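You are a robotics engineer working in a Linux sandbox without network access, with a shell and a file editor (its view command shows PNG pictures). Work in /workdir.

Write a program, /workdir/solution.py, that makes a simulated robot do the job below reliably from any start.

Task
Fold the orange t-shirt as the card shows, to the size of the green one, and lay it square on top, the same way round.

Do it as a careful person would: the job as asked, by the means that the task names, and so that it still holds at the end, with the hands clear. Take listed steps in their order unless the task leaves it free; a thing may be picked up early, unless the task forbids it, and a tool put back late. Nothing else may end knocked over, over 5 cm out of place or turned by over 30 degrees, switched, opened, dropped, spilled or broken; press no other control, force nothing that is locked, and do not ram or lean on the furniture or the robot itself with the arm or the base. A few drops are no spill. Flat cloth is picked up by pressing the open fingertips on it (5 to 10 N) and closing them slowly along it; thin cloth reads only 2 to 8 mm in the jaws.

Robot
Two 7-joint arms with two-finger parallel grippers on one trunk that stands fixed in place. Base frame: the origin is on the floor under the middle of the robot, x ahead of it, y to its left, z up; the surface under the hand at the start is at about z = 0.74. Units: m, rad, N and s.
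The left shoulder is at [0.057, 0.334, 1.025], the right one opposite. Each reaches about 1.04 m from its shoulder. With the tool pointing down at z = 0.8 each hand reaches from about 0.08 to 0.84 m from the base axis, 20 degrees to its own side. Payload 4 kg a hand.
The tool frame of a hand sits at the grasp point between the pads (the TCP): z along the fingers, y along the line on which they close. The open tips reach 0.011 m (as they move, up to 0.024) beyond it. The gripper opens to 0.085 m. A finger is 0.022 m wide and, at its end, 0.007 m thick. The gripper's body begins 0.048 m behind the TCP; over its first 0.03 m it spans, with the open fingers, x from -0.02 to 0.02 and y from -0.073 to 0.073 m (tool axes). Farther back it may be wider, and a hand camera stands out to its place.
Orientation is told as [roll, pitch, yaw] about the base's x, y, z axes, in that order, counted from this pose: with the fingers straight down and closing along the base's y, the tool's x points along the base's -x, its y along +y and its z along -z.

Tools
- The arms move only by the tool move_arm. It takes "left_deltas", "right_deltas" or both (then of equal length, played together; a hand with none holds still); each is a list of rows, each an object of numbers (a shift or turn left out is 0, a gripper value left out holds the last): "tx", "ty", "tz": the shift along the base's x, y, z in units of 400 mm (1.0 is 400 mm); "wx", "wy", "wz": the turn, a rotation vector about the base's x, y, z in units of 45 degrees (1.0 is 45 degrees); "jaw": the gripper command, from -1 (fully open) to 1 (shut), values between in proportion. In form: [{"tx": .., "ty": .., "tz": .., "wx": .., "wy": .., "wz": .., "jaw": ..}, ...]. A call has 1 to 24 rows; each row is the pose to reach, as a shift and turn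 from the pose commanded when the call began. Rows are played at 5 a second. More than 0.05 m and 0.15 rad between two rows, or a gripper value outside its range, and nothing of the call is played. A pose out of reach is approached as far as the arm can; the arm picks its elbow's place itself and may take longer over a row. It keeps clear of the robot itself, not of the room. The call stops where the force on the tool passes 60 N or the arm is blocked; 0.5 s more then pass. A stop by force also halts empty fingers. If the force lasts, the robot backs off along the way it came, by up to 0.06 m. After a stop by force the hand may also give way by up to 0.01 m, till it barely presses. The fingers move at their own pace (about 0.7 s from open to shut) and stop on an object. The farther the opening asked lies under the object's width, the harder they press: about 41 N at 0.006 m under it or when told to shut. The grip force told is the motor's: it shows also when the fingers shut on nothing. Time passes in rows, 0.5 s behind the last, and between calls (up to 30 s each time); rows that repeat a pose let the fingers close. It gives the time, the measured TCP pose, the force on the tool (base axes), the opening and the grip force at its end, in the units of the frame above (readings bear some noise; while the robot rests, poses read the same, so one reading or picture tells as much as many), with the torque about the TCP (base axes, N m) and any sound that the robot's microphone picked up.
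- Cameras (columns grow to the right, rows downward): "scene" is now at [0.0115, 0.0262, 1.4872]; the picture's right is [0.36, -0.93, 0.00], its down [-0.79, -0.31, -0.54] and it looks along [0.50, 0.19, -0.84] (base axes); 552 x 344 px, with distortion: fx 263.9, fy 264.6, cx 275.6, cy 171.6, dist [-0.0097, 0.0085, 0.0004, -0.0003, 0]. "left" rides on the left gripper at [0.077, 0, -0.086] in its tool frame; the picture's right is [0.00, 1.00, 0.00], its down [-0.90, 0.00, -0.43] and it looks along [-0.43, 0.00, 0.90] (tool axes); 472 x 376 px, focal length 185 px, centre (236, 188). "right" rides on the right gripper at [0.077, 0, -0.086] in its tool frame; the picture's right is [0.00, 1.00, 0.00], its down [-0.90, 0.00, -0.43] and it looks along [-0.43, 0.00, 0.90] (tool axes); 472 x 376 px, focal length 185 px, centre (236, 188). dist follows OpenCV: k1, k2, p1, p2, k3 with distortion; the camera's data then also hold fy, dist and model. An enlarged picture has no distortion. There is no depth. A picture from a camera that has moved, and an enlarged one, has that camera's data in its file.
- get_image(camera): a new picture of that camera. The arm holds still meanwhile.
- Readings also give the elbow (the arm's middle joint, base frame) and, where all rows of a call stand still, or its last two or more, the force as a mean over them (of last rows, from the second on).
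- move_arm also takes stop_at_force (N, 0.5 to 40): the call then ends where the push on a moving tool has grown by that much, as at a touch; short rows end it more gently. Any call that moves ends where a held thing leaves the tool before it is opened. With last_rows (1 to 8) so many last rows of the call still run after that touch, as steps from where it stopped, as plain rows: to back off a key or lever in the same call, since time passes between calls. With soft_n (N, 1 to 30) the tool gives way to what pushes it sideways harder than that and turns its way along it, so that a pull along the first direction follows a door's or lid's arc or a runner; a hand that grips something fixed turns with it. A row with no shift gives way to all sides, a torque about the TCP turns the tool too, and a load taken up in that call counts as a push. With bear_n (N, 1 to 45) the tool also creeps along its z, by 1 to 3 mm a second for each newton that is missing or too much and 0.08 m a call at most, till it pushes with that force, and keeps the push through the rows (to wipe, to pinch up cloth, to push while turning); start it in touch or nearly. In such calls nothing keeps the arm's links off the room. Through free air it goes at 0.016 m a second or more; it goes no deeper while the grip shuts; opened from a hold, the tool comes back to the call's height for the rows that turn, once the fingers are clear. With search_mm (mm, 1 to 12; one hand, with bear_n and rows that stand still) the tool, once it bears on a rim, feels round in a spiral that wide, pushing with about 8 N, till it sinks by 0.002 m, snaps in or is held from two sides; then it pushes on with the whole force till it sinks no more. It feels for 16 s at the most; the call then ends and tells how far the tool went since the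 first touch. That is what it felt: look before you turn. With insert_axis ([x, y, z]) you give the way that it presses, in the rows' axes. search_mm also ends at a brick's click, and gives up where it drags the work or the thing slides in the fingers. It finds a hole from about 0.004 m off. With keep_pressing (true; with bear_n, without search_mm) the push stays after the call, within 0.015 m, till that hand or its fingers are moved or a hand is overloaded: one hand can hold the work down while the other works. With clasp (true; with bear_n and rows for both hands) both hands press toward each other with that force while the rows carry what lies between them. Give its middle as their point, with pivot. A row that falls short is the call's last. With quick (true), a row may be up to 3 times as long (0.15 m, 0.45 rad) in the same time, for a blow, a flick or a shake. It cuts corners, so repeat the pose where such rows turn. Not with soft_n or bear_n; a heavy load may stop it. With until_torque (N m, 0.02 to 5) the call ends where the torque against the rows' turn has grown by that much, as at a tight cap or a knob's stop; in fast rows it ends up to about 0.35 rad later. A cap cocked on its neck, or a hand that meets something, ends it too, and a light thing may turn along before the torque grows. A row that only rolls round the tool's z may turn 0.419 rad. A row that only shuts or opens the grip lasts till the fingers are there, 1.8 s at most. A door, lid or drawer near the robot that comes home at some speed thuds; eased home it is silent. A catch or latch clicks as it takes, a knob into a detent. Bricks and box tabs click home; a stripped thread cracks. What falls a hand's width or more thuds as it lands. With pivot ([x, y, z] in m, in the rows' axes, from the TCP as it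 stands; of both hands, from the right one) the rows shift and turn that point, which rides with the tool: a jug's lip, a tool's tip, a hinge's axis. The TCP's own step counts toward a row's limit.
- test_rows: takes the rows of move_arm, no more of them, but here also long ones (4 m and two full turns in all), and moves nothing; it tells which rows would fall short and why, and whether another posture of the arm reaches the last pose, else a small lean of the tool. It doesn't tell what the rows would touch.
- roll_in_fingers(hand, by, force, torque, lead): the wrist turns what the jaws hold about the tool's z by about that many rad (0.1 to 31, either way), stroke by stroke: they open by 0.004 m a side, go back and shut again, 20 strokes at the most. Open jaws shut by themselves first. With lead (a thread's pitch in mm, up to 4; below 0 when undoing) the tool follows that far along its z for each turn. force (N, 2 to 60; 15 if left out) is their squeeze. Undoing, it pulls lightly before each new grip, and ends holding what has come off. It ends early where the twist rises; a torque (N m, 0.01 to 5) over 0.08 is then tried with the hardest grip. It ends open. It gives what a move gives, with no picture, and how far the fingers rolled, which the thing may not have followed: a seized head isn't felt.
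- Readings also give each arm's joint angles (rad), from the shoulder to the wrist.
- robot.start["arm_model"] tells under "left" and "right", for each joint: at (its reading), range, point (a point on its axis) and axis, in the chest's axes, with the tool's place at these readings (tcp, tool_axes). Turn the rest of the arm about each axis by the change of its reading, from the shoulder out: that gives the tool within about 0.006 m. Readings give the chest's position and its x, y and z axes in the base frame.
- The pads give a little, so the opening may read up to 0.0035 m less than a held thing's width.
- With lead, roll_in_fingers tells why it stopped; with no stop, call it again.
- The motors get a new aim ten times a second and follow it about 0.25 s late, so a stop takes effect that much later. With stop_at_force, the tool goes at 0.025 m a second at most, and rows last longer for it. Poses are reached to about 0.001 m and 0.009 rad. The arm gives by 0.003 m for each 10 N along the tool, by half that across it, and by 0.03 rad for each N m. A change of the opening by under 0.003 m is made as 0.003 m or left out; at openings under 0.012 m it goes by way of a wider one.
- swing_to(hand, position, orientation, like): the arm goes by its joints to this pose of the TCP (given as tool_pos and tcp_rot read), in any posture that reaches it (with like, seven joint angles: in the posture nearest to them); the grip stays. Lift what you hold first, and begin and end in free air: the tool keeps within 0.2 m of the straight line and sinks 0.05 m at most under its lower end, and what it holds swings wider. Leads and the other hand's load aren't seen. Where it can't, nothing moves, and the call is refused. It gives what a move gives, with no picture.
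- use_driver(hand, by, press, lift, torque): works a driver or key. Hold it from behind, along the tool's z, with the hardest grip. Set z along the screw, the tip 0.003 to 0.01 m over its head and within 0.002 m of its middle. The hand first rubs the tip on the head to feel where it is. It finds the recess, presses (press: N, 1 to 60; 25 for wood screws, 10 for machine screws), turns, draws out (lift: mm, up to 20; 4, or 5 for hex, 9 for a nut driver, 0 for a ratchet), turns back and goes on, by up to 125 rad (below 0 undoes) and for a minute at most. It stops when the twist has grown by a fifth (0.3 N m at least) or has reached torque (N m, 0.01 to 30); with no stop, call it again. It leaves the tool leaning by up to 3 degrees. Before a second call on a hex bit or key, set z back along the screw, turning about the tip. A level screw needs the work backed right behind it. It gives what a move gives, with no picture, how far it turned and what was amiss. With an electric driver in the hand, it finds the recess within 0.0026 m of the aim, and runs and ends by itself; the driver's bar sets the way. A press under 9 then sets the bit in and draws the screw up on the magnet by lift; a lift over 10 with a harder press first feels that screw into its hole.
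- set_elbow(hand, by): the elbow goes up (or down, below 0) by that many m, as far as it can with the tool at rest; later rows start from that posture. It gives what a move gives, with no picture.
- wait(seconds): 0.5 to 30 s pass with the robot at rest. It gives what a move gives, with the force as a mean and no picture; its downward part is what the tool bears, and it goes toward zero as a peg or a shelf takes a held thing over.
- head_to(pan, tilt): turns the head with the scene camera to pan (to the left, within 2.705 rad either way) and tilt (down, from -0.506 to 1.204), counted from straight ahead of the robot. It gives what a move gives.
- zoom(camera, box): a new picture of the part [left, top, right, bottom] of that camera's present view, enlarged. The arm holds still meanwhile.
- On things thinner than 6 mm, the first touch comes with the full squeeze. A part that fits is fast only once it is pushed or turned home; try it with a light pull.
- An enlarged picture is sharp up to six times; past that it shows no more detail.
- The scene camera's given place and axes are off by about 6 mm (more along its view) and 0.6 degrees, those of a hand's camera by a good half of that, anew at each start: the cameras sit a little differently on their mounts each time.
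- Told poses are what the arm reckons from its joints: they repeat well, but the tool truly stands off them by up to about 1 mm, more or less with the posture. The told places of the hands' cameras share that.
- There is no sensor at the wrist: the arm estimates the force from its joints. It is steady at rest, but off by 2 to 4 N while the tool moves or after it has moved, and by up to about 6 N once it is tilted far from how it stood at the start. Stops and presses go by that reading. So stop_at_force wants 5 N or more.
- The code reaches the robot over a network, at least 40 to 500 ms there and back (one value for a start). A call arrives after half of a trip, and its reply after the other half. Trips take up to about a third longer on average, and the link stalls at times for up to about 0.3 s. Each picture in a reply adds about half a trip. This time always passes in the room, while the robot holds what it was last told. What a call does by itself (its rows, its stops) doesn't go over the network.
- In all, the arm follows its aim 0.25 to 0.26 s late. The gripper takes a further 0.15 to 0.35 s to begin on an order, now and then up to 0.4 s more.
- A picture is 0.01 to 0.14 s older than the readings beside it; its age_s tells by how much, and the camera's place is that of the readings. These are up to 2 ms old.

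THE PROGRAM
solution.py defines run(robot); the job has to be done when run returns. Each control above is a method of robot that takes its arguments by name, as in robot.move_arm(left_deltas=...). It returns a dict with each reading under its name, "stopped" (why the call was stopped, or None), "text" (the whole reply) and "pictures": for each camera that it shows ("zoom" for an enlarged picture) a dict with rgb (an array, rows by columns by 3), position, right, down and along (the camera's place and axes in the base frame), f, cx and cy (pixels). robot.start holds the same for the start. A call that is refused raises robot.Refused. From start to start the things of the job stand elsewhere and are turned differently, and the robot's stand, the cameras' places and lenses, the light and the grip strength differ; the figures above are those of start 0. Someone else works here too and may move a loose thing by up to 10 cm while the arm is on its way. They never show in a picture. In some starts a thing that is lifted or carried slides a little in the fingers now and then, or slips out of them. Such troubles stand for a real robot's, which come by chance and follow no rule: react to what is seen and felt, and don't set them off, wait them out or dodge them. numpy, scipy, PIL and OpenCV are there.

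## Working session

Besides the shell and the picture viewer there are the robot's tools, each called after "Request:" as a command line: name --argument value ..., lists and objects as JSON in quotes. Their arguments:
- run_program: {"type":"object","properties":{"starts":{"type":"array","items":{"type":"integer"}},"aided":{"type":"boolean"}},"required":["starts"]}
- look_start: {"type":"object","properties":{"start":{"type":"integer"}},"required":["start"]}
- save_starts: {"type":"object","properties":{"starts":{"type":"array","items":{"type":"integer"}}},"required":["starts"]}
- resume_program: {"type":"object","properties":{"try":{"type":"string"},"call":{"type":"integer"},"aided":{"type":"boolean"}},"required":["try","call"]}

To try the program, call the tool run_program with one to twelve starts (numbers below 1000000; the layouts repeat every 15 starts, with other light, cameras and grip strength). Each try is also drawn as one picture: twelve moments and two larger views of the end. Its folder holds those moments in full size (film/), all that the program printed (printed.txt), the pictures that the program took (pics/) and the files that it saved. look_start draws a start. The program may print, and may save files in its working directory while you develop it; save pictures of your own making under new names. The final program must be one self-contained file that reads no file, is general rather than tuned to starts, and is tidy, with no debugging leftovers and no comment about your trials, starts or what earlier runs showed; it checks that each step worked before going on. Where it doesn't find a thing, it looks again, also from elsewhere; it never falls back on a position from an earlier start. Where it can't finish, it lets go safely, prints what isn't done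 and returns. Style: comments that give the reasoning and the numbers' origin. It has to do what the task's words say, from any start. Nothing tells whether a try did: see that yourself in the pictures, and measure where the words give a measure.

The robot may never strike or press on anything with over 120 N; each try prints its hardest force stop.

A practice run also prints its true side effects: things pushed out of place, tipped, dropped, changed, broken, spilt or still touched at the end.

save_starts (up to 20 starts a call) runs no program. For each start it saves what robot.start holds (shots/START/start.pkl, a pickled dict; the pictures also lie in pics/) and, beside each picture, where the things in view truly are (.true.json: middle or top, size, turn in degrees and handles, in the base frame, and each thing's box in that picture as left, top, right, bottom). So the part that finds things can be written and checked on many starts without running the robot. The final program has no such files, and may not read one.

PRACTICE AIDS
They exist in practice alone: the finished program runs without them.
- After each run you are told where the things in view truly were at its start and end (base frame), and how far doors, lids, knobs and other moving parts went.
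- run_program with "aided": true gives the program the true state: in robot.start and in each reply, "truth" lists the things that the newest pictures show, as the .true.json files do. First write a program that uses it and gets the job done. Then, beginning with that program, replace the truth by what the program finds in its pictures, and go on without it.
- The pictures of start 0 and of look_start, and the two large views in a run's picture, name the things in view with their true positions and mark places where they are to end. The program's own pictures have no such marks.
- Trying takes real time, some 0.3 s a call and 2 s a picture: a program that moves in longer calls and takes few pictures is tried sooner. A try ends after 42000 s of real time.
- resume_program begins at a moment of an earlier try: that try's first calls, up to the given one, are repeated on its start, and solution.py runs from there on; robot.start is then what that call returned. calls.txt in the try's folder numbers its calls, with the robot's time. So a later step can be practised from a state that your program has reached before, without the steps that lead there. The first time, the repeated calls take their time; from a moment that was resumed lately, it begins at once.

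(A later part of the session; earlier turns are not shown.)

Request:
run_program --starts '[0,1,2,3,4,5,6,9,10,11,13,14]' --aided true

```text
start 0: the program ran to its end; ended at 244 s after 120 calls; force stops 0; side effects: none; picture: runs/033_start0/film.png
truly, at the start (base frame, m): orange t-shirt middle [0.53, 0.116, 0.742], its own corners (two of the hem, then the upper outer ends) [[0.715, -0.101, 0.742], [0.383, -0.129, 0.742], [0.268, 0.209, 0.743], [0.771, 0.252, 0.743]], the middle of its top edge [0.512, 0.318, 0.742], 100% lying open; folded green t-shirt middle [0.492, -0.331, 0.78], turned -72.0 degrees; folded blue t-shirt middle [0.49, -0.325, 0.759], turned -75.0 degrees; pile board middle [0.489, -0.329, 0.744], turned -74.0 degrees; folding card middle [0.787, -0.369, 0.873], turned -86.0 degrees
truly, at the end (base frame, m): orange t-shirt middle [0.47, -0.338, 0.803], its own corners (two of the hem, then the upper outer ends) [[0.538, -0.27, 0.796], [0.562, -0.355, 0.797], [0.504, -0.276, 0.812], [0.518, -0.369, 0.801]], the middle of its top edge [0.589, -0.301, 0.792], 29% lying open; folded green t-shirt middle [0.492, -0.333, 0.78], turned -73.0 degrees; folded blue t-shirt middle [0.491, -0.326, 0.759], turned -75.0 degrees; pile board middle [0.489, -0.33, 0.744], turned -74.0 degrees; folding card middle [0.787, -0.369, 0.873], turned -86.0 degrees
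folded and on the pile: 0.247 x 0.181 m on a pile of 0.225 x 0.183, edges within 0.023, 0.004 sticks out

start 1: the program ran to its end; ended at 222 s after 104 calls; force stops 0; side effects: none; picture: runs/033_start1/film.png
truly, at the start (base frame, m): orange t-shirt middle [0.53, 0.153, 0.742], its own corners (two of the hem, then the upper outer ends) [[0.381, 0.397, 0.742], [0.713, 0.372, 0.742], [0.772, 0.02, 0.743], [0.269, 0.058, 0.743]], the middle of its top edge [0.514, -0.048, 0.742], 100% lying open; folded green t-shirt middle [0.415, -0.273, 0.78], turned -106.0 degrees; folded blue t-shirt middle [0.413, -0.269, 0.759], turned -109.0 degrees; pile board middle [0.413, -0.269, 0.744], turned -107.0 degrees
truly, at the end (base frame, m): orange t-shirt middle [0.404, -0.265, 0.803], its own corners (two of the hem, then the upper outer ends) [[0.506, -0.256, 0.799], [0.484, -0.327, 0.797], [0.457, -0.243, 0.807], [0.439, -0.318, 0.815]], the middle of its top edge [0.512, -0.295, 0.792], 28% lying open; folded green t-shirt middle [0.415, -0.273, 0.78], turned -106.0 degrees; folded blue t-shirt middle [0.413, -0.269, 0.759], turned -109.0 degrees; pile board middle [0.413, -0.269, 0.744], turned -107.0 degrees; folding card middle [0.743, -0.307, 0.873], turned -91.0 degrees
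folded and on the pile: 0.237 x 0.187 m on a pile of 0.223 x 0.182, edges within 0.009, 0.007 sticks out

start 2: the program ran to its end; ended at 177 s after 104 calls; force stops 0; side effects: none; picture: runs/033_start2/film.png
truly, at the start (base frame, m): orange t-shirt middle [0.58, 0.203, 0.742], its own corners (two of the hem, then the upper outer ends) [[0.408, 0.431, 0.742], [0.74, 0.44, 0.742], [0.836, 0.096, 0.743], [0.331, 0.082, 0.743]], the middle of its top edge [0.586, 0.001, 0.742], 100% lying open; folded green t-shirt middle [0.486, -0.223, 0.78], turned -106.0 degrees; folded blue t-shirt middle [0.484, -0.22, 0.759], turned -109.0 degrees; pile board middle [0.484, -0.22, 0.744], turned -107.0 degrees
truly, at the end (base frame, m): orange t-shirt middle [0.465, -0.213, 0.803], its own corners (two of the hem, then the upper outer ends) [[0.576, -0.197, 0.794], [0.544, -0.273, 0.797], [0.508, -0.177, 0.8], [0.49, -0.27, 0.806]], the middle of its top edge [0.58, -0.242, 0.792], 28% lying open; folded green t-shirt middle [0.486, -0.223, 0.78], turned -106.0 degrees; folded blue t-shirt middle [0.484, -0.22, 0.759], turned -109.0 degrees; pile board middle [0.484, -0.22, 0.744], turned -107.0 degrees; folding card middle [0.86, -0.255, 0.873], turned -94.0 degrees
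folded and on the pile: 0.241 x 0.187 m on a pile of 0.225 x 0.183, edges within 0.016, 0.010 sticks out

start 3: the program ran to its end; ended at 207 s after 115 calls; force stops 0; side effects: none; picture: runs/033_start3/film.png
truly, at the start (base frame, m): orange t-shirt middle [0.529, 0.103, 0.742], its own corners (two of the hem, then the upper outer ends) [[0.388, 0.351, 0.742], [0.719, 0.317, 0.742], [0.769, -0.037, 0.743], [0.267, 0.015, 0.743]], the middle of its top edge [0.509, -0.098, 0.742], 100% lying open; folded green t-shirt middle [0.474, -0.307, 0.78], turned -63.0 degrees; folded blue t-shirt middle [0.47, -0.308, 0.759], turned -66.0 degrees; pile board middle [0.47, -0.306, 0.744], turned -64.0 degrees
truly, at the end (base frame, m): orange t-shirt middle [0.452, -0.302, 0.804], its own corners (two of the hem, then the upper outer ends) [[0.524, -0.222, 0.798], [0.556, -0.283, 0.802], [0.449, -0.237, 0.8], [0.502, -0.319, 0.804]], the middle of its top edge [0.544, -0.235, 0.793], 27% lying open; folded green t-shirt middle [0.465, -0.3, 0.78], turned -60.0 degrees; folded blue t-shirt middle [0.462, -0.301, 0.759], turned -62.0 degrees; pile board middle [0.47, -0.306, 0.744], turned -64.0 degrees; folding card middle [0.777, -0.351, 0.873], turned -87.0 degrees
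not done: leaving it square and neat (0.232 x 0.179 m on a pile of 0.222 x 0.180, edges within 0.025, 0.005 sticks out)

start 4: the program ran to its end; ended at 207 s after 115 calls; force stops 0; side effects: none; picture: runs/033_start4/film.png
truly, at the start (base frame, m): orange t-shirt middle [0.53, 0.166, 0.742], its own corners (two of the hem, then the upper outer ends) [[0.712, -0.054, 0.742], [0.379, -0.077, 0.742], [0.27, 0.263, 0.743], [0.774, 0.298, 0.743]], the middle of its top edge [0.516, 0.368, 0.742], 100% lying open; folded green t-shirt middle [0.415, -0.25, 0.78], turned -112.0 degrees; folded blue t-shirt middle [0.414, -0.242, 0.759], turned -115.0 degrees; pile board middle [0.414, -0.246, 0.744], turned -113.0 degrees
truly, at the end (base frame, m): orange t-shirt middle [0.401, -0.244, 0.803], its own corners (two of the hem, then the upper outer ends) [[0.521, -0.206, 0.802], [0.466, -0.316, 0.802], [0.462, -0.222, 0.807], [0.418, -0.297, 0.806]], the middle of its top edge [0.507, -0.292, 0.792], 29% lying open; folded green t-shirt middle [0.415, -0.25, 0.78], turned -112.0 degrees; folded blue t-shirt middle [0.413, -0.242, 0.759], turned -115.0 degrees; pile board middle [0.414, -0.246, 0.744], turned -113.0 degrees; folding card middle [0.778, -0.317, 0.873], turned -82.0 degrees
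folded and on the pile: 0.244 x 0.198 m on a pile of 0.227 x 0.184, edges within 0.011, 0.006 sticks out

start 5: the program ran to its end; ended at 226 s after 107 calls; force stops 0; side effects: none; picture: runs/033_start5/film.png
truly, at the start (base frame, m): orange t-shirt middle [0.53, 0.116, 0.742], its own corners (two of the hem, then the upper outer ends) [[0.697, -0.115, 0.742], [0.364, -0.116, 0.742], [0.277, 0.23, 0.743], [0.782, 0.232, 0.743]], the middle of its top edge [0.529, 0.319, 0.742], 100% lying open; folded green t-shirt middle [0.417, -0.373, 0.78], turned -101.0 degrees; folded blue t-shirt middle [0.415, -0.373, 0.759], turned -104.0 degrees; pile board middle [0.414, -0.369, 0.744], turned -102.0 degrees
truly, at the end (base frame, m): orange t-shirt middle [0.393, -0.362, 0.804], its own corners (two of the hem, then the upper outer ends) [[0.498, -0.333, 0.797], [0.465, -0.423, 0.798], [0.447, -0.326, 0.813], [0.417, -0.407, 0.806]], the middle of its top edge [0.51, -0.386, 0.792], 27% lying open; folded green t-shirt middle [0.416, -0.373, 0.78], turned -101.0 degrees; folded blue t-shirt middle [0.415, -0.373, 0.759], turned -104.0 degrees; pile board middle [0.414, -0.369, 0.744], turned -102.0 degrees
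folded and on the pile: 0.239 x 0.179 m on a pile of 0.225 x 0.183, edges within 0.018, 0.004 sticks out

start 6: the program ran to its end; ended at 177 s after 107 calls; force stops 0; side effects: none; picture: runs/033_start6/film.png
truly, at the start (base frame, m): orange t-shirt middle [0.529, 0.216, 0.742], its own corners (two of the hem, then the upper outer ends) [[0.717, 0.001, 0.742], [0.386, -0.03, 0.742], [0.267, 0.306, 0.743], [0.77, 0.354, 0.743]], the middle of its top edge [0.51, 0.418, 0.742], 100% lying open; folded green t-shirt middle [0.382, -0.214, 0.78], turned -93.0 degrees; folded blue t-shirt middle [0.38, -0.214, 0.759], turned -95.0 degrees; pile board middle [0.379, -0.211, 0.744], turned -94.0 degrees
truly, at the end (base frame, m): orange t-shirt middle [0.362, -0.212, 0.803], its own corners (two of the hem, then the upper outer ends) [[0.465, -0.156, 0.801], [0.452, -0.253, 0.797], [0.399, -0.169, 0.812], [0.404, -0.252, 0.804]], the middle of its top edge [0.477, -0.224, 0.792], 29% lying open; folded blue t-shirt middle [0.38, -0.214, 0.759], turned -95.0 degrees; pile board middle [0.379, -0.211, 0.744], turned -94.0 degrees
folded and on the pile: 0.238 x 0.188 m on a pile of 0.225 x 0.184, edges within 0.015, 0.005 sticks out

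start 9: the program ran to its end; ended at 194 s after 112 calls; force stops 0; side effects: none; picture: runs/033_start9/film.png
truly, at the start (base frame, m): orange t-shirt middle [0.529, 0.116, 0.742], its own corners (two of the hem, then the upper outer ends) [[0.717, -0.099, 0.742], [0.386, -0.13, 0.742], [0.267, 0.207, 0.743], [0.77, 0.254, 0.743]], the middle of its top edge [0.51, 0.318, 0.742], 100% lying open; folded green t-shirt middle [0.463, -0.295, 0.78], turned -93.0 degrees; folded blue t-shirt middle [0.461, -0.296, 0.759], turned -96.0 degrees; pile board middle [0.46, -0.292, 0.744], turned -95.0 degrees
truly, at the end (base frame, m): orange t-shirt middle [0.44, -0.296, 0.803], its own corners (two of the hem, then the upper outer ends) [[0.536, -0.25, 0.812], [0.534, -0.346, 0.796], [0.483, -0.255, 0.807], [0.468, -0.345, 0.801]], the middle of its top edge [0.556, -0.299, 0.792], 28% lying open; folded green t-shirt middle [0.462, -0.297, 0.78], turned -94.0 degrees; folded blue t-shirt middle [0.46, -0.298, 0.759], turned -97.0 degrees; pile board middle [0.46, -0.292, 0.744], turned -95.0 degrees; folding card middle [0.796, -0.352, 0.873], turned -92.0 degrees
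folded and on the pile: 0.238 x 0.180 m on a pile of 0.224 x 0.182, edges within 0.017, 0.007 sticks out

start 10: the program ran to its end; ended at 238 s after 113 calls; force stops 0; side effects: none; picture: runs/033_start10/film.png
truly, at the start (base frame, m): orange t-shirt middle [0.529, 0.103, 0.742], its own corners (two of the hem, then the upper outer ends) [[0.385, 0.35, 0.742], [0.716, 0.319, 0.742], [0.77, -0.034, 0.743], [0.268, 0.012, 0.743]], the middle of its top edge [0.511, -0.098, 0.742], 100% lying open
truly, at the end (base frame, m): orange t-shirt middle [0.459, -0.353, 0.804], its own corners (two of the hem, then the upper outer ends) [[0.563, -0.351, 0.808], [0.527, -0.429, 0.797], [0.519, -0.336, 0.804], [0.491, -0.412, 0.808]], the middle of its top edge [0.563, -0.403, 0.792], 28% lying open; folded green t-shirt middle [0.471, -0.365, 0.78], turned -116.0 degrees; folded blue t-shirt middle [0.469, -0.356, 0.759], turned -119.0 degrees; pile board middle [0.47, -0.366, 0.744], turned -119.0 degrees; folding card middle [0.827, -0.374, 0.873], turned -84.0 degrees
folded and on the pile: 0.244 x 0.188 m on a pile of 0.224 x 0.183, edges within 0.017, 0.006 sticks out

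start 11: the program ran to its end; ended at 196 s after 104 calls; force stops 0; side effects: none; picture: runs/033_start11/film.png
truly, at the start (base frame, m): orange t-shirt middle [0.53, 0.166, 0.742], its own corners (two of the hem, then the upper outer ends) [[0.694, -0.068, 0.742], [0.361, -0.064, 0.742], [0.279, 0.284, 0.743], [0.784, 0.278, 0.743]], the middle of its top edge [0.532, 0.369, 0.742], 100% lying open; folded green t-shirt middle [0.44, -0.262, 0.78], turned -96.0 degrees; folded blue t-shirt middle [0.439, -0.264, 0.759], turned -99.0 degrees; pile board middle [0.438, -0.258, 0.744], turned -98.0 degrees
truly, at the end (base frame, m): orange t-shirt middle [0.425, -0.254, 0.803], its own corners (two of the hem, then the upper outer ends) [[0.527, -0.227, 0.795], [0.509, -0.31, 0.799], [0.473, -0.205, 0.805], [0.452, -0.304, 0.8]], the middle of its top edge [0.541, -0.259, 0.792], 27% lying open; folded green t-shirt middle [0.44, -0.262, 0.78], turned -96.0 degrees; folded blue t-shirt middle [0.439, -0.264, 0.759], turned -99.0 degrees; pile board middle [0.438, -0.258, 0.744], turned -98.0 degrees; folding card middle [0.754, -0.308, 0.873], turned -90.0 degrees
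folded and on the pile: 0.241 x 0.175 m on a pile of 0.224 x 0.182, edges within 0.016, 0.008 sticks out

start 13: the program ran to its end; ended at 197 s after 108 calls; force stops 0; side effects: none; picture: runs/033_start13/film.png
truly, at the start (base frame, m): orange t-shirt middle [0.53, 0.116, 0.742], its own corners (two of the hem, then the upper outer ends) [[0.697, -0.116, 0.742], [0.364, -0.116, 0.742], [0.278, 0.231, 0.743], [0.782, 0.231, 0.743]], the middle of its top edge [0.53, 0.319, 0.742], 100% lying open; folded green t-shirt middle [0.496, -0.359, 0.78], turned -103.0 degrees; folded blue t-shirt middle [0.495, -0.358, 0.759], turned -105.0 degrees; pile board middle [0.494, -0.355, 0.744], turned -104.0 degrees
truly, at the end (base frame, m): orange t-shirt middle [0.478, -0.351, 0.804], its own corners (two of the hem, then the upper outer ends) [[0.58, -0.334, 0.795], [0.55, -0.418, 0.795], [0.53, -0.314, 0.807], [0.5, -0.398, 0.801]], the middle of its top edge [0.595, -0.377, 0.792], 29% lying open; folded green t-shirt middle [0.496, -0.359, 0.78], turned -103.0 degrees; folded blue t-shirt middle [0.495, -0.358, 0.759], turned -105.0 degrees; pile board middle [0.494, -0.355, 0.744], turned -104.0 degrees; folding card middle [0.809, -0.366, 0.873], turned -98.0 degrees
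folded and on the pile: 0.242 x 0.189 m on a pile of 0.224 x 0.182, edges within 0.015, 0.006 sticks out

start 14: the program ran to its end; ended at 192 s after 112 calls; force stops 0; side effects: none; picture: runs/033_start14/film.png
truly, at the start (base frame, m): orange t-shirt middle [0.53, 0.103, 0.742], its own corners (two of the hem, then the upper outer ends) [[0.383, 0.348, 0.742], [0.715, 0.321, 0.742], [0.772, -0.032, 0.743], [0.269, 0.01, 0.743]], the middle of its top edge [0.513, -0.098, 0.742], 100% lying open; folded green t-shirt middle [0.41, -0.3, 0.78], turned -72.0 degrees; folded blue t-shirt middle [0.408, -0.294, 0.759], turned -74.0 degrees; pile board middle [0.407, -0.298, 0.744], turned -73.0 degrees
truly, at the end (base frame, m): orange t-shirt middle [0.394, -0.3, 0.804], its own corners (two of the hem, then the upper outer ends) [[0.47, -0.223, 0.795], [0.499, -0.298, 0.796], [0.404, -0.237, 0.8], [0.454, -0.322, 0.811]], the middle of its top edge [0.503, -0.266, 0.792], 26% lying open; folded green t-shirt middle [0.408, -0.297, 0.78], turned -71.0 degrees; folded blue t-shirt middle [0.406, -0.292, 0.759], turned -73.0 degrees; pile board middle [0.406, -0.298, 0.744], turned -73.0 degrees; folding card middle [0.763, -0.371, 0.873], turned -84.0 degrees
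folded and on the pile: 0.238 x 0.172 m on a pile of 0.223 x 0.181, edges within 0.012, 0.005 sticks out
```

```bash
cd /workdir/dev; cp main_029.py ../solution.py; cp main.py main_033.py; cat main.py | sed -n 330,760p
```

```text
    frame: Frame
    length: float
    width: float
    stick_out: float
    neck: float     # the length along the middle, where the neck dips between the collar's points

    def has_size_of(self, other, within):
        return max(abs(self.length - other.length), abs(self.width - other.width)) <= within


def measure_packet(rim, about):
    rough = Frame(rim.middle, square_to(rim, about))
    u, v = rough.uv(rim.points)
    start = edge(u, np.abs(v) < 0.06, -1)
    length = u.max() - start
    # Stations keep off the rounded corners and the sloping shoulders.
    stations = start + np.linspace(0.025, length - 0.045, 9)
    left, right = np.array([[edge(v, np.abs(u - at) < 0.01, sign) for at in stations] for sign in (1, -1)])
    slope, offset = np.polyfit(stations - start, (left + right) / 2, 1)
    frame = Frame(rough.at(start, offset), rough.deg + np.degrees(slope))
    width = np.median(left - right)
    u, v = frame.uv(rim.points)
    return Packet(frame, length, width, max(np.abs(v).max() - width / 2, -u.min()), edge(u, np.abs(v) < 0.015, 1))


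def folded_collar_heading(rim):
    """Which way a folded shirt's collar lies: the neck makes that the one side that isn't straight."""
    def unevenness(deg):
        u, v = Frame(rim.middle, deg).uv(rim.points)
        return np.ptp(u[(np.abs(v) < 0.6 * v.max()) & (u > 0)])

    return wrap(max(square_to(rim, 0) + np.arange(0, 360, 90), key=unevenness))


class Eyes:
    def __init__(self, robot):
        self.robot = robot
        self.mounts = {camera: np.zeros(6) for camera in MOUNT_ERROR}
        self.pan = None
        self.wide = None

    def view(self, camera):
        return View(self.robot.get_image(camera=camera)["pictures"][camera], self.mounts[camera])

    def look_round(self, pan):
        if pan != self.pan:
            self.robot.head_to(pan=pan, tilt=HEAD_TILT)
            self.pan = pan
        self.wide = self.view("scene")

    def zoom(self, middle, width):
        """An enlarged scene picture of that width round the middle."""
        size = np.array(self.wide.picture["rgb"].shape[1::-1])
        share = min(1.0, self.wide.picture["f"] * width / self.wide.rays(middle)[2] / size[0])
        half = size * share / 2
        centre = np.clip(self.wide.pixels(middle), half, size - half)
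        box = [int(c) for c in (*(centre - half), *(centre + half))]
        return View(self.robot.zoom(camera="scene", box=box)["pictures"]["zoom"], self.mounts["scene"])

    def search(self, colour, z):
        """Yield rough places of that shirt: seen straight ahead, then with the head turned."""
        for pan in (0.0, 0.5, -0.5):
            self.look_round(pan)
            rim = self.wide.outline(colour, [0.55, 0.0], 0.7, z)    # all that the arms can reach
            if rim is not None:
                yield rim.middle

    def find(self, colour, z, width, near=None):
        """The whole outline of that shirt and the view of it; where it isn't near, it is sought."""
        for places in ([] if near is None else [near], self.search(colour, z)):
            for place in places:
                place = np.array([place[0], place[1], z])
                view = self.zoom(place, width)
                rim = view.outline(colour, place, 0.4 * width, z)
                if rim is not None and rim.whole:
                    return rim, view
        raise Trouble(f"the {colour} shirt isn't to be seen whole")


# -------------------------------------------------------------------- moving

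@dataclass
class Pose:
    """A hand, by its closed fingertips, yaw, the way its top leans (degrees) and its opening.

    Yaw isn't wrapped, as it stands for the wrist's turn. At +90 on the left and -90 on the right
    the wrists are mid-range and the jaws close along x. An opening of None keeps the grip.
    """
    tip: np.ndarray
    yaw: float
    lean: np.ndarray
    opening: float = None

    def tilts(self):
        return self.lean @ unit(self.yaw), self.lean @ unit(self.yaw + 90)

    def rotation(self):
        forward, sideways = self.tilts()
        return Rotation.from_euler("ZXY", [self.yaw, -sideways, forward], degrees=True) * FINGERS_DOWN

    def tcp(self):
        return self.tip - self.rotation().apply(up(TIP))

    def moved(self, shift, **changes):
        return replace(self, tip=self.tip + shift, **changes)

    def toward(self, other, t):
        return Pose(self.tip + (other.tip - self.tip) * t, self.yaw + (other.yaw - self.yaw) * t,
                    self.lean + (other.lean - self.lean) * t, other.opening)

    def raised_by_lean(self, opening=0.0):
        """Lifted by as much as the lean dips a fingertip's corner (22 mm wide, 7 mm thick)."""
        forward, sideways = np.radians(np.abs(self.tilts()))
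        dip = 0.011 * np.sin(forward) * np.cos(sideways) + (opening / 2 + 0.007) * np.sin(sideways)
        return self.moved(up(dip))


def facing(hand, tip, deg, lean=0.0, apart=0.0, opening=None):
    """A hand whose jaws close along the heading deg, leaning that way and away from the other hand."""
    side = HANDS[hand]
    return Pose(tip, wrap(deg) + 90 * side, lean * unit(deg) + apart * side * unit(deg + 90), opening)


def stretch(hand, pose):
    wrist = pose.tip - pose.rotation().apply(up(WRIST))
    return np.linalg.norm(wrist - SHOULDER * [1, HANDS[hand], 1])


def in_reach(hand, pose, way=None, spare=0.015):
    """The pose with the least added lean along way that leaves the arm's reach that much to spare."""
    if way is None:
        way = unit(heading(pose.tip - SHOULDER * [1, HANDS[hand], 1]))
    best, least = pose, np.inf
    for lean in sorted(range(-49, 50), key=abs):    # at 50 degrees the gripper's body nears the table
        leaning = replace(pose, lean=pose.lean + lean * way)
        distance = stretch(hand, leaning)
        miss = max(NEAREST - distance, distance - FARTHEST) + spare
        if miss <= 0:
            return leaning
        if miss < least:
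            best, least = leaning, miss
    return best


class Arms:
    def __init__(self, robot):
        self.robot = robot
        self.reading = robot.start
        self.pose = {hand: self.measured(hand, 0.0) for hand in HANDS}
        self.give = dict.fromkeys(HANDS, 0.0)   # how far a pressing hand's aim lies beyond it

    def rotation(self, hand):
        return Rotation.from_euler("xyz", self.reading[f"{hand}_tcp_rot"]) * FINGERS_DOWN

    def measured(self, hand, yaw_near):
        rotation = self.rotation(hand)
        yaw, sideways, forward = (rotation * FINGERS_DOWN.inv()).as_euler("ZXY", degrees=True)
        return Pose(self.reading[f"{hand}_tool_pos"] + rotation.apply(up(TIP)), yaw_near + wrap(yaw - yaw_near),
                    forward * unit(yaw) - sideways * unit(yaw + 90))

    def width(self, hand):
        return self.reading[f"{hand}_grip_width"]

    def holds(self, hand):
        return HELD < self.width(hand) < OPENING * 2 / 3

    def rows(self, hand, poses):
        rotation = self.rotation(hand)
        origin = self.reading[f"{hand}_tool_pos"] + rotation.apply(up(self.give[hand]))
        rows = []
        for pose in poses:
            shift = (pose.tcp() - origin) / 0.4     # rows count in 0.4 m and in 45 degrees
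            turn = (pose.rotation() * rotation.inv()).as_rotvec(degrees=True) / 45
            row = dict(zip(("tx", "ty", "tz", "wx", "wy", "wz"), map(float, (*shift, *turn))))
            if pose.opening is not None:
                row["jaw"] = float(1 - 2 * pose.opening / FULL_OPENING)
            rows.append(row)
        return rows

    def filled(self, ways, step):
        """The hands' ways, of equally many poses, with rows put in wherever a step is too long."""
        paths = {hand: [] for hand in ways}
        last = self.pose
        for poses in zip(*ways.values()):
            goals = dict(zip(ways, poses))
            count = 1
            for hand, goal in goals.items():
                turn = np.hypot(goal.yaw - last[hand].yaw, np.linalg.norm(goal.lean - last[hand].lean))
                distance = np.linalg.norm(goal.tcp() - last[hand].tcp())
                count = max(count, int(np.ceil(distance / step)), int(np.ceil(turn / 7.5)))
            for hand, goal in goals.items():
                paths[hand] += [last[hand].toward(goal, (i + 1) / count) for i in range(count)]
            last = goals
        return paths

    def move(self, ways, step=0.045, press=0):
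        """Take the hands together through their poses, pressing down with that force.

        0.045 m and 7.5 degrees a row are a tenth under what a row may do.
        """
        paths = self.filled(ways, step)
        shortfalls = 0
        while count := len(next(iter(paths.values()))):
            done = int(np.ceil(count / np.ceil(count / 24)))    # calls of even length, 24 rows at most
            options = {f"{hand}_deltas": self.rows(hand, path[:done]) for hand, path in paths.items()}
            self.reading = self.robot.move_arm(**options, **({"bear_n": press} if press else {}))
            short = re.search(r"out of reach.*?row (\d+)", self.reading["text"])
            stopped = self.reading["stopped"]
            done = min(done, int(short[1])) if short else done
            for hand, path in paths.items():
                goal = path[done - 1]
                self.pose[hand] = self.measured(hand, goal.yaw) if press or short or stopped else goal
                self.give[hand] = 0.0003 * press    # the arm gives by 3 mm for 10 N
            shortfalls += bool(short)
            if stopped or shortfalls > 4:
                raise Trouble(f"a move ended early: {stopped or 'out of reach'}")
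            # A row that falls short ends its call, but the rows after it may well be in reach.
            paths = self.filled({hand: path[done:] for hand, path in paths.items()}, step)

    def progress(self, ways):
        """The index of the pose on those ways that the hands have come to."""
        hand = next(iter(ways))
        return np.argmin([np.linalg.norm(pose.tip - self.pose[hand].tip) for pose in ways[hand]])

    def swing(self, hand, pose, wrist):
        """Go to the pose by the joints, elbow up and with the last joint near wrist (rad)."""
        angles = (pose.rotation() * FINGERS_DOWN.inv()).as_euler("xyz")
        self.reading = self.robot.swing_to(hand=hand, position=pose.tcp().tolist(),
                                           orientation=angles.tolist(), like=ELBOW_UP + [wrist])
        self.pose[hand] = self.measured(hand, pose.yaw)
        self.give[hand] = 0.0

    def lift(self, by):
        self.move({hand: [in_reach(hand, pose.moved(up(by), opening=None), spare=0.022)]
                   for hand, pose in self.pose.items()})

    def pinch(self, poses, inward):
        """Press the open fingers on the cloth's edge and close them slowly.

        The hands shift inward meanwhile, so that the inner finger stands still and makes no wrinkle.
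        The jaws start a row or more later than the arm: they are told a row ahead, and go in the
        smallest steps they make, so that their delay hardly changes the bite.
        """
        closing = {hand: np.linspace(pose.opening, LAST_GAP, int((pose.opening - LAST_GAP) / JAW_STEP) + 1)
                   for hand, pose in poses.items()}
        rows = max(map(len, closing.values()))
        ways = {}
        for hand, pose in poses.items():
            # Three rows to bear down and four to shut; the narrower bite waits, so both end together.
            gaps = [pose.opening] * (3 + rows - len(closing[hand])) + [*closing[hand]] + [0.0] * 4
            ways[hand] = [pose.moved(inward * (pose.opening / 2 - max(before / 2, HALF_BITE)), opening=gap)
                          for before, gap in zip(gaps, gaps[1:])]
        self.move(ways, press=PINCH_FORCE)
        self.check_grip(poses, "the pinch took no cloth")

    def check_grip(self, hands, complaint):
        for hand in hands:
            if not self.holds(hand):
                raise Trouble(f"{complaint} ({hand} hand)")

    def release(self, hands, way, wipe=OPENING, rise=0.012):
        """Open, and leave low over the held edge, so that the trailing finger strokes it down."""
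        ways = {}
        for hand in hands:
            pose = replace(self.pose[hand], opening=OPENING)
            opened = [pose.moved(up(0.004))] * 3    # three rows give the fingers time
            ways[hand] = opened + [in_reach(hand, pose.moved(way * wipe + up(rise))),
                                   in_reach(hand, pose.moved(way * (wipe + 0.005) + up(0.045)))]
        self.move(ways, step=0.015)


# ------------------------------------------------------------------- the job

class Job:
    def __init__(self, robot):
        self.eyes = Eyes(robot)
        self.arms = Arms(robot)
        self.rim = None             # the orange shirt's outline as last seen
        self.collar = None          # and the heading of its collar
        self.collar_side = None     # +1 if the collar lay to the left at first, -1 if to the right
        self.length = self.half_width = None    # of the open shirt
        self.table_edge = None
        self.pile = self.pile_top = self.pile_in_scene = None

    def steps(self):
        return [("measuring the shirts", self.survey),
                ("folding the near side in", lambda: self.fold_side(far=False)),
                ("folding the far side in", lambda: self.fold_side(far=True)),
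                ("folding the hem up to the collar", self.fold_hem),
                ("turning the shirt over onto the pile", self.turn_over),
                ("leaving it square and neat", self.neaten)]

    def repeat(self, attempt):
        """Repeat attempt, which begins with a look, until it says that nothing is left to do."""
        trouble = Trouble("it doesn't come right")
        for _ in range(ROUNDS):
            try:
                if attempt():
                    return
            except Trouble as new:
                trouble = new
                print(f"trying again: {new}")
                self.let_go()
        raise trouble

    def let_go(self):
        self.arms.move({hand: [replace(pose, opening=OPENING)] * 2 for hand, pose in self.arms.pose.items()})
        self.arms.lift(0.03)

    @staticmethod
    def parked(hand, y):
        """Mid-reach, high up and to both sides of y, the hands hide no shirt from the scene camera."""
        return facing(hand, np.array([0.49, y + 0.26 * HANDS[hand], TABLE + 0.29]), 0, apart=18)

    def look(self, z, near):
        if min(pose.tip[2] for pose in self.arms.pose.values()) < TABLE + 0.15:
            self.arms.lift(0.06)    # straight up first, clear of the cloth and the pile
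        self.arms.move({hand: [in_reach(hand, self.parked(hand, near[1]))] for hand in HANDS})
        self.rim = self.eyes.find("orange", z, 1.0, near)[0]
        return self.rim

    def come_down(self, poses):
        """Lower the hands to the cloth, after a last look that it hasn't been moved meanwhile."""
        self.arms.move({hand: [in_reach(hand, pose.moved(up(0.07)), spare=0.003)] for hand, pose in poses.items()})
        for hand, pose in poses.items():
            rim = self.eyes.view(hand).outline("orange", pose.tip, 0.15, self.rim.middle[2])
            # Two cameras see a thick edge up to 12 mm apart; shadows may spoil some of the outline.
            if rim is None or rim.share_on(self.rim, 0.012) < 0.7:
                raise Trouble("the shirt isn't where it was seen")
        self.arms.move({hand: [pose.moved(up(0.02)), pose] for hand, pose in poses.items()})

    def carry(self, ways):
        """Move with the hands holding; if one loses the cloth, it is taken back the way it came."""
        start = dict(self.arms.pose)
        try:
            self.arms.move(ways)
            self.arms.check_grip(ways, "the cloth slipped out")
        except Trouble:
            self.take_back(ways, start, self.arms.progress(ways))
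            raise

    def take_back(self, ways, start, got):
        self.arms.move({hand: way[got::-1] + [start[hand].moved(up(0.008))] for hand, way in ways.items()})

    # ---- measuring

    def survey(self):
        def attempt():
            middle = next(self.eyes.search("orange", FLAT), None)
            y = 0.0 if middle is None else middle[1]    # the hands may hide it until they are parked
            shots = []
            for half_turns, wrist in ((1, -2.0), (0, 1.2)):
                for hand, side in HANDS.items():
                    pose = self.parked(hand, y)
                    self.arms.swing(hand, replace(pose, yaw=pose.yaw + 180 * side * half_turns,
                                                  lean=pose.lean / (1 + half_turns)), wrist)
                shots += [(hand, self.eyes.view(hand).picture) for hand in HANDS]
            rim, view = self.eyes.find("orange", FLAT, 1.0, middle)
            mounts, agreement = calibrate([("scene", view.picture)] + shots, rim.middle)
            if agreement < 0.7:
                raise Trouble("the cameras disagree on where the shirt lies")
            self.eyes.mounts = mounts
            self.eyes.look_round(0.0)
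            self.table_edge = table_edge(self.eyes.wide, rim.middle[1])
            self.rim = self.eyes.find("orange", FLAT, 1.0, rim.middle)[0]
            frame, self.length = shirt_frame(self.rim, collar_heading(self.rim))
            u, v = frame.uv(self.rim.points)
            self.half_width = np.median(np.abs(v[(u > 0.02) & (u < 0.4 * self.length)]))    # below the sleeves
            self.collar = frame.deg
            self.collar_side = np.sign(frame.u[1])
            self.measure_pile()
            return True

        self.repeat(attempt)

    def views_from_above(self, middle, hands):
        """Those hands' views straight down from 0.3 m; a camera looks 25 degrees off its fingers.

        Each camera stands 0.1 m to its own side of the middle, so that the fingers hide no shirt.
        """
        tips = {hand: np.array([middle[0], middle[1] + 0.12 * HANDS[hand], TABLE + 0.24]) for hand in hands}
        self.arms.move({hand: [in_reach(hand, facing(hand, tip, 0, apart=25, opening=FULL_OPENING))]
                        for hand, tip in tips.items()})
        return {hand: self.eyes.view(hand) for hand in hands}

    def measure_pile(self):
        rough_top = TABLE + 0.04    # only to aim the cameras, whose two views then give the height
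        rim = self.eyes.find("green", rough_top, 0.5)[0]
        above = self.views_from_above(rim.middle, ["right"])["right"]
        rim, scene = self.eyes.find("green", rough_top, 0.5, rim.middle)
        self.pile_top = self.feel_top(rim.middle, top_height(scene, above, rim.middle))
        # The rounded sides show half a folded shirt's thickness under the top.
        rims = [view.outline("green", rim.middle, 0.2, self.pile_top - 0.011) for view in (above, scene)]
        if None in rims or rims[0].share_on(rims[1], 0.012) < 0.7:
            raise Trouble("the cameras disagree on where the pile stands")
        self.pile = measure_packet(rims[0], folded_collar_heading(rims[0]))
        self.pile_in_scene = rims[1]

    def feel_top(self, middle, seen):
        """The height of the pile's top by touch; two cameras tell it only to about 0.01."""
        tip = np.array([middle[0], middle[1], seen + 0.02])
        pose = in_reach("right", facing("right", tip, 0, opening=0.0))
        self.arms.move({"right": [pose.moved(up(0.05)), pose]})
        self.arms.move({"right": [pose] * 15}, press=FEEL_FORCE)    # 3 s, in which it creeps 0.04 or more
        felt = self.arms.pose["right"].tip[2]
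        self.arms.lift(0.03)
        return np.clip(felt, seen - 0.015, seen + 0.015)

    def pile_stands(self):
        """Whether most of what shows of the pile's outline is where it was, to the blur of an edge."""
        old = self.pile_in_scene
        rim = self.eyes.zoom(old.middle, 0.5).outline("green", old.middle, 0.2, old.middle[2])
        return rim is not None and rim.share_on(old, 0.004) > 0.6

    def follow_pile(self):
        """With the hands full, shift the pile's measures by as much as the scene camera shows."""
        old = self.pile_in_scene
        rim = self.eyes.find("green", old.middle[2], 0.5, old.middle)[0]
        before = measure_packet(old, self.pile.frame.deg).frame
        now = measure_packet(rim, folded_collar_heading(rim))
        if not now.has_size_of(self.pile, 0.02):
            raise Trouble("the pile is partly hidden")
        self.pile.frame = Frame(now.frame.at(*before.uv(self.pile.frame.origin)),
                                wrap(self.pile.frame.deg + now.frame.deg - before.deg))
        self.pile_in_scene = rim

    # ---- sliding

    def slide(self, frame, goal, spots, yaws):
        """Press a closed hand on each spot (u, v) and draw the shirt from frame to goal."""
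        turn = wrap(goal.deg - frame.deg)
```

```bash
cd /workdir/dev; cat main.py | sed -n 760,1140p
```

```text
        turn = wrap(goal.deg - frame.deg)
        centre = np.mean(list(spots.values()), axis=0)
        distance = max(np.linalg.norm(frame.at(*spot) - goal.at(*spot)) for spot in spots.values())
        ways = {hand: [] for hand in spots}
        # Three rows to bear down, then 0.02 m a row; all in one call, so the press is never let off.
        for t in (0, 0, 0, *eased(min(21, int(distance / 0.02) + 3))):
            now = Frame(frame.at(*centre) * (1 - t) + goal.at(*centre) * t, frame.deg + turn * t)
            for hand, spot in spots.items():
                tip = now.at(*(spot - centre), FLAT + 0.003)
                ways[hand].append(in_reach(hand, Pose(tip, yaws[hand] + turn * t, np.zeros(3), 0.0)))
        self.come_down({hand: way[0] for hand, way in ways.items()})
        self.arms.move(ways, press=DRAG_FORCE)
        self.collar = goal.deg
        return goal.at(self.length / 2, 0)

    # ---- step 2: sides and sleeves in

    def fold_side(self, far):
        def attempt():
            nonlocal near
            rim = self.look(FLAT, near)
            frame = shirt_frame(rim, self.collar, self.half_width)[0]
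            near, self.collar = rim.middle, frame.deg
            away = np.sign(frame.v[0])
            sign = away if far else -away
            hem_hand, sleeve_hand = ("right", "left") if frame.u[1] > 0 else ("left", "right")
            u, v = frame.uv(rim.points)
            v = sign * v
            upper = u > self.length / 2
            sleeve = v[upper].max()
            # The side is taken a finger's width from the hem. The sleeve is taken at its tip, a
            # little toward its closed upper edge: at the open cuff the plies would part.
            spots = {hem_hand: (0.02, edge(v, np.abs(u - 0.025) < 0.015, 1) + OFF_EDGE),
                     sleeve_hand: (u[upper & (v > sleeve - 0.003)].mean() + 0.007, sleeve + OFF_EDGE)}
            # What reaches less than a bite past the fold line is folded in already.
            spots = {hand: spot for hand, spot in spots.items() if spot[1] > self.pile.width / 2 + OPENING}
            if not spots:
                return True
            goal = self.place_for_side(frame, far, sleeve_hand, sleeve)
            if goal:
                # Pressed near both ends and on the near half, the cloth follows without bunching.
                held = -0.07 * away
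                near = self.slide(frame, goal, {hem_hand: (0.07, held), sleeve_hand: (self.length - 0.09, held)},
                                  {hand: wrap(frame.deg + 90 * away) + 90 * side for hand, side in HANDS.items()})
            else:
                self.carry_side(frame, sign, spots, hem_hand, FAR_BEND if far else NEAR_BEND)
            return False

        near = self.rim.middle
        self.repeat(attempt)

    def place_for_side(self, frame, far, sleeve_hand, sleeve):
        """Where the shirt has to be slid before that side can be pinched, or None if it can now.

        The shirt is to lie crosswise, so that each hand has one end of the side before it.
        """
        deg = 90 * np.sign(frame.u[1])
        middle = frame.at(self.length / 2, 0)
        if far:
            # As far out as the sleeve's tip is still reached, within 0.40 to 0.46: any nearer,
            # the fold would end too close to the shoulder for the bent arm.
            tip = np.array([sleeve - SLEEVE_OPENING / 2, middle[1] + self.length / 4 * np.sign(deg), TABLE])
            for x in np.linspace(0.46, 0.40, 13):
                if stretch(sleeve_hand, facing(sleeve_hand, tip + [x, 0, 0], 0, apart=10)) <= FARTHEST - 0.02:
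                    break
            fits = abs(middle[0] - x) < 0.02
        else:
            # The sleeve's tip has to lie on the table, and no nearer than the bent arm reaches.
            x = max(0.27, self.table_edge + 0.03) + sleeve
            fits = x - 0.025 < middle[0] < x + 0.08
        if fits and abs(wrap(frame.deg - deg)) < 10:
            return None
        return Frame(np.array([x, middle[1], 0.0]) - unit(deg) * self.length / 2, deg)

    def carry_side(self, frame, sign, spots, hem_hand, bend):
        """Pinch the side at the spots (u, distance from the middle) and swing it over the fold line."""
        inward = -sign * frame.v
        across = heading(frame.v * np.sign(frame.v[0]))
        poses = {}
        for hand, (u, v) in spots.items():
            opening = OPENING if hand == hem_hand else SLEEVE_OPENING
            pose = facing(hand, frame.at(u, sign * (v - opening / 2), FLAT), across, opening=opening)
            poses[hand] = in_reach(hand, pose, frame.u, spare=0.005).raised_by_lean()
        self.come_down(poses)
        self.arms.pinch(poses, inward)
        hinge = self.pile.width / 2 + bend
        ways = {hand: [] for hand in poses}
        for hand, pose in poses.items():
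            u, v = spots[hand]
            radius = v - pose.opening + HALF_BITE - hinge
            # The flap ends on top of the other layers; near its bend it stands higher.
            farther, higher = (HEM_TAPER, 0.014) if hand == hem_hand else (SLEEVE_TAPER, 0.010)
            for t in eased(14):
                # An arc a fifth flatter than a half circle keeps the flap slack: it can't drag the
                # shirt. The hands lean 30 degrees with it, so that the bite falls forward when let go.
                tip = frame.at(u, sign * (hinge + radius * np.cos(np.pi * t) - farther * t),
                               pose.tip[2] + higher * t + 0.8 * radius * np.sin(np.pi * t))
                ways[hand].append(in_reach(hand, Pose(tip, pose.yaw, pose.lean + inward * 30 * t),
                                           unit(across), spare=0.003 + 0.03 * t))
        self.carry(ways)
        self.arms.release(poses, inward)

    # ---- step 3: hem up to the collar

    def fold_hem(self):
        def attempt():
            nonlocal near
            rim = self.look(STRIP, near)
            strip = measure_packet(rim, self.collar)
            near, self.collar = rim.middle, strip.frame.deg
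            if strip.length < self.pile.length + MISFOLD:
                return True
            if strip.length < self.length - MISFOLD or abs(strip.width - self.pile.width) > MISFOLD:
                raise Trouble("the shirt doesn't lie as a straight strip")
            if not self.pile_stands():
                self.measure_pile()
                return False
            # Lengthwise, collar toward the robot: both hands then work side by side, and turning
            # it over leaves the collar pointing away, as on the pile. The hem is kept in reach
            # (0.735), the collar on the table, and the leaning right hand clear of the pile.
            goal = Frame([np.clip(self.table_edge + 0.035 + self.length, 0.70, 0.735),
                          max(0.08, self.pile_in_scene.middle[1] + 0.31)], 180)
            off = strip.frame.origin - goal.origin
            if abs(wrap(goal.deg - strip.frame.deg)) > 8 or not -0.03 < off[0] < 0.012 or abs(off[1]) > 0.04:
                near = self.turn_strip(strip.frame, goal)
            else:
                self.carry_hem(strip.frame)
            return False

        near = self.rim.middle
        self.repeat(attempt)

    def turn_strip(self, frame, goal):
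        hem_hand, collar_hand = ("right", "left") if self.collar_side > 0 else ("left", "right")
        turn = wrap(goal.deg - frame.deg)
        # The hands turn with the cloth, so they start turned back, to end within the wrists' range.
        yaws = {hem_hand: 45 * HANDS[hem_hand] - turn, collar_hand: 180 * HANDS[collar_hand] - turn}
        # Near the ends, where the flaps overlap, they pin every layer and leave no tail to swing.
        near = self.slide(frame, goal, {hem_hand: (0.05, 0), collar_hand: (self.length - 0.045, 0)}, yaws)
        # One hand now stands behind the other: they go up and apart before they turn.
        self.arms.lift(0.10)
        self.arms.move({hand: [in_reach(hand, pose.moved(np.array([0, 0.16 * HANDS[hand], 0.04])))]
                        for hand, pose in self.arms.pose.items()})
        return near

    def carry_hem(self, frame):
        aside = {hand: -side * HEM_GRIP * self.pile.width / 2 for hand, side in HANDS.items()}
        poses = {}
        for hand, v in aside.items():
            tip = frame.at(OPENING / 2 - OFF_EDGE, v, FLAT + 0.001)
            pose = facing(hand, tip, frame.deg - 180, apart=APART, opening=OPENING)
            poses[hand] = in_reach(hand, pose, frame.v, spare=0.002).raised_by_lean()
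        self.come_down(poses)
        self.arms.pinch(poses, frame.u)
        hinge = self.length - self.pile.length - HEM_BEND
        radius = hinge - (OPENING - OFF_EDGE - HALF_BITE)
        ways = {hand: [] for hand in poses}
        for hand, pose in poses.items():
            for t in eased(22):
                # The same slack arc as for the sides. It ends 0.02 m up, on the collar half's
                # layers, and with half the lean, as the wrists are close to the shoulders there.
                tip = frame.at(hinge - radius * np.cos(np.pi * t), aside[hand],
                               pose.tip[2] + 0.02 * t + 0.8 * radius * np.sin(np.pi * t))
                ways[hand].append(in_reach(hand, Pose(tip, pose.yaw, pose.lean + frame.u * 15 * t),
                                           frame.u, spare=0.002 + 0.016 * t))
        self.carry(ways)
        self.arms.release(poses, frame.u)

    # ---- step 4: turn over, on the pile

    def turn_over(self):
        def attempt():
            rim = self.look(PACKET, self.rim.middle)
            packet = measure_packet(rim, self.collar)
            if not packet.has_size_of(self.pile, MISFOLD):
                raise Trouble("the folded shirt hasn't the size of the pile")
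            if not self.pile_stands():
                self.measure_pile()
                return False
            if np.linalg.norm((rim.middle - self.pile_in_scene.middle)[:2]) < self.pile.width:
                raise Trouble("the shirt lies against the pile, where it can't be taken up")
            self.pinch_fold(packet.frame)
            start = dict(self.arms.pose)
            holds = self.hanging_up(packet.frame)
            self.carry(self.ways_of(holds))
            try:
                self.lay_on_pile(holds[-1])
            except Trouble:
                self.take_back(self.ways_of(holds), start, -1)
                raise
            return True

        self.repeat(attempt)
        # This stroke smooths the fold out to its end; sinking only half way to the layers, it
        # doesn't drag the shirt along.
        inside = max(self.pile.frame.uv(pose.tip)[0] for pose in self.arms.pose.values())
        self.arms.release(HANDS, -self.pile.frame.u, wipe=inside + OFF_EDGE, rise=-0.008)

    def pair(self, hold):
        """Both hands on the fold. A hold is the point between them, their heading and their lean."""
        middle, (deg, lean) = hold[:3], hold[3:]
        aside = unit(deg + 90) * FOLD_GRIP * self.pile.width / 2
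        return {hand: in_reach(hand, facing(hand, middle + side * aside, deg, lean, APART), unit(deg), spare=0.005)
                for hand, side in HANDS.items()}

    def ways_of(self, holds):
        pairs = [self.pair(hold) for hold in holds]
        return {hand: [pair[hand] for pair in pairs] for hand in HANDS}

    def pinch_fold(self, frame):
        # Seen from the robot, the fold's round top shows 6 mm beyond its foot. The outer finger
        # comes down 5 mm clear of that foot: on the roll, it would miss the lowest plies.
        middle = frame.at(0.001 + FOLD_OPENING / 2, 0, TABLE + 0.001)
        poses = {hand: replace(pose, opening=FOLD_OPENING).raised_by_lean(FOLD_OPENING)
                 for hand, pose in self.pair(np.r_[middle, frame.deg - 180, FOLD_LEAN]).items()}
        self.come_down(poses)
        self.arms.pinch(poses, frame.u)
        if min(map(self.arms.width, HANDS)) < ALL_PLIES:    # lifted like that, the halves would splay
            self.arms.release(HANDS, -frame.u)
            raise Trouble("the pinch took only the upper plies")

    def hanging_up(self, frame):
        """The holds that raise the fold until the shirt hangs, its front now facing away.

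        They arch over half the shirt's length, so that it peels off the table and isn't dragged.
        """
        start = np.mean([pose.tip for pose in self.arms.pose.values()], axis=0)
        height = self.pile_top - TABLE + self.pile.length + CLEARANCE
        return [np.r_[start + frame.u * self.pile.length / 2 * (1 - np.cos(t * np.pi / 2))
                      + up(height * np.sin(t * np.pi / 2)), wrap(frame.deg - 180), FOLD_LEAN * (1 - t)]
                for t in eased(18)]

    def convey(self, start, end):
        """Carry the hanging shirt from hold to hold, at 0.12 m/s, at which it hardly swings."""
        rows = int(np.linalg.norm(end[:3] - start[:3]) / 0.024) + 2
        self.arms.move(self.ways_of([start + (end - start) * t for t in eased(rows)]))
        self.arms.check_grip(HANDS, "the fold slipped out")

    def laying_down(self):
        """The holds that touch the collar down at the pile's far edge and draw the fold back over it."""
        line = Frame(self.pile.frame.at(LAY_INSIDE, 0), self.pile.frame.deg)
        run = self.pile.length + LAY_BEYOND - LAY_INSIDE
        high, low = self.pile_top + self.pile.length + CLEARANCE, self.pile_top + LAY_HEIGHT
        ready = high - 0.04     # the collar then hangs some 2 cm over the pile
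        holds = [np.r_[line.at(run, 0, high + (ready - high) * t), line.deg, LAY_LEAN] for t in (0, *eased(4))]
        for t in eased(18):
            bow = 0.3 * t * (1 - t)     # back a little sooner than down: the cloth stays taut
            tip = line.at(run * (1 - t - bow), 0, low + (ready - low) * (1 - t + bow))
            holds.append(np.r_[tip, line.deg, LAY_LEAN * (1 - t)])
        return holds

    def lay_on_pile(self, aside):
        """Take the shirt from the hold aside to the pile and lay it down there, still holding it."""
        for _ in range(ROUNDS):
            above, *holds = self.laying_down()
            self.convey(aside, above)
            if self.pile_stands():
                break
            self.convey(above, aside)   # from there the shirt hides none of the pile
            self.follow_pile()
        else:
            raise Trouble("the pile doesn't stay in place")
        ways = self.ways_of(holds)
        try:
            self.arms.move(ways)
        except Trouble:     # a shirt that slips when half laid is best laid down in full
            self.arms.move({hand: way[self.arms.progress(ways):] for hand, way in ways.items()})
        self.draw_square(holds[-1])

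    def draw_square(self, hold):
        """Draw the laid shirt back until its neck is over the pile's and it lies straight.

        Each bite is a few mm deeper or shallower than the other, and cloth can't be pushed. So the
        shirt is laid a little too far out, and each hand draws by as much as its own side needs.
        """
        spacing = FOLD_GRIP * self.pile.width
        for _ in range(DRAWS):
            if not all(map(self.arms.holds, HANDS)):    # one hand alone would draw it askew
                return
            beyond, skew = self.offsets_on_pile(hold)
            lever = np.radians(skew) * spacing / 2
            # Each hand stays a bite inside the pile's near edge, as that much cloth falls behind it.
            room = np.array([self.pile.frame.uv(self.arms.pose[hand].tip)[0] for hand in HANDS]) - OPENING
            left, right = np.clip(np.minimum([beyond - lever, beyond + lever], room), 0, DRAW)
            if max(left, right) < IN_PLACE:
                return
            step = np.r_[-self.pile.frame.u * (left + right) / 2, np.degrees((left - right) / spacing), 0]
            self.arms.move(self.ways_of([hold + step * t for t in eased(3)]))
            hold = hold + step

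    def offsets_on_pile(self, hold):
        """How far the held shirt's neck lies beyond the pile's, and its skew; zeros if unseen."""
        pile = self.pile.frame
        reach = 0.75 * self.pile.length     # just below the sloping shoulders
        necks, sides = [], []
        for hand, side in HANDS.items():    # each hand's camera sees the neck and its own side
            rim = self.eyes.view(hand).outline("orange", pile.at(reach / 2, 0), 0.2, self.pile_top + ON_PILE)
            if rim is None:
                return 0.0, 0.0
            u, v = pile.uv(rim.points[rim.clear])
            ahead = (np.abs(v) < 0.015) & (u > reach)
            beside = (np.abs(u - reach) < 0.025) & (side * v > self.pile.width / 4)
            if not (ahead.any() and beside.any()):
                return 0.0, 0.0
            necks.append(edge(u, ahead, 1))
            sides.append(edge(v, beside, side))
        return np.mean(necks) - self.pile.neck, np.degrees(np.arctan2(np.mean(sides), reach - pile.uv(hold[:3])[0]))

    # ---- neatening

    def neaten(self):
        """Tuck in the layers that have rolled out at the sides while the shirt hung."""
        for tucks in range(TUCKS + 1):
            rim = self.seen_on_pile()
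            shirt = measure_packet(rim, self.pile.frame.deg)
            u, v = shirt.frame.uv(rim.points)
            spots = {hand: (u[np.argmax(side * v)], np.max(side * v)) for hand, side in HANDS.items()}
            spots = {hand: spot for hand, spot in spots.items() if spot[1] > shirt.width / 2 + TUCK_FROM}
            if not spots or tucks == TUCKS:
                break
            self.tuck_in(shirt, spots)
        self.check_result(shirt)

    def seen_on_pile(self):
        """The laid shirt's outline. Each side is taken from the camera over it, which sees both layers."""
        middle = self.pile.frame.at(self.pile.length / 2, 0)
        halves = []
        for hand, view in self.views_from_above(middle, HANDS).items():
            rim = view.outline("orange", middle, 0.22, self.pile_top + ON_PILE)
            if rim is None:
                raise Trouble("the shirt isn't on the pile")
            halves.append(rim.points[HANDS[hand] * self.pile.frame.uv(rim.points)[1] > 0])
        points = np.concatenate(halves)
        return Outline(points[np.argsort(heading((points - middle).T))], np.ones(len(points), bool), True)

    def tuck_in(self, shirt, spots):
        """Push the sides in at the spots (u, distance from the middle) with the fingers' edges."""
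        level = self.pile_top + 0.002   # any lower, the fingers would shove the pile as well
        down, push = {}, {}
        for hand, (u, v) in spots.items():
            # A fingertip's edge is 0.011 from its middle; it comes down 0.015 clear of the cloth.
            outside, inside = (
                in_reach(hand, facing(hand, shirt.frame.at(u, HANDS[hand] * (reach + 0.011), level), shirt.frame.deg,
                                      apart=APART, opening=LAST_GAP), shirt.frame.u).raised_by_lean(LAST_GAP)
                for reach in (v + 0.015, shirt.width / 2 - TUCK_PAST))
            down[hand] = [outside.moved(up(0.08)), outside]
            push[hand] = [inside, inside, outside, outside.moved(up(0.04))]
        self.arms.move(down)
        self.arms.move(push, step=0.008)    # 0.04 m/s: the cloth slides and isn't flicked

    def check_result(self, shirt):
        pile = self.pile
        corners = [(along, side) for along in (0, 1) for side in (-0.5, 0.5)]
        off = max(np.abs(np.array(pile.frame.uv(shirt.frame.at(along * shirt.length, side * shirt.width)))
                         - [along * pile.length, side * pile.width]).max() for along, side in corners)
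        report = (f"{shirt.length:.3f} x {shirt.width:.3f} m on a pile of {pile.length:.3f} x {pile.width:.3f}, "
                  f"edges within {off:.3f}, {shirt.stick_out:.3f} sticks out")
        if not shirt.has_size_of(pile, EDGE_LIMIT) or off > EDGE_LIMIT or shirt.stick_out > STICK_OUT_LIMIT:
            raise Trouble(report)
        print(f"folded and on the pile: {report}")


def run(robot):
    job = Job(robot)
    steps = job.steps()
    for done, (_, step) in enumerate(steps):
        try:
            step()
        # A ValueError comes of an outline so unlike a shirt's that a measure finds no points on it.
        except (Trouble, robot.Refused, ValueError) as trouble:
            print(f"not done: {', '.join(name for name, _ in steps[done:])} ({trouble})")
            try:
                job.let_go()
                job.arms.lift(0.08)
            except (Trouble, robot.Refused) as stuck:
                print(f"the hands couldn't be lifted clear ({stuck})")
            return
```

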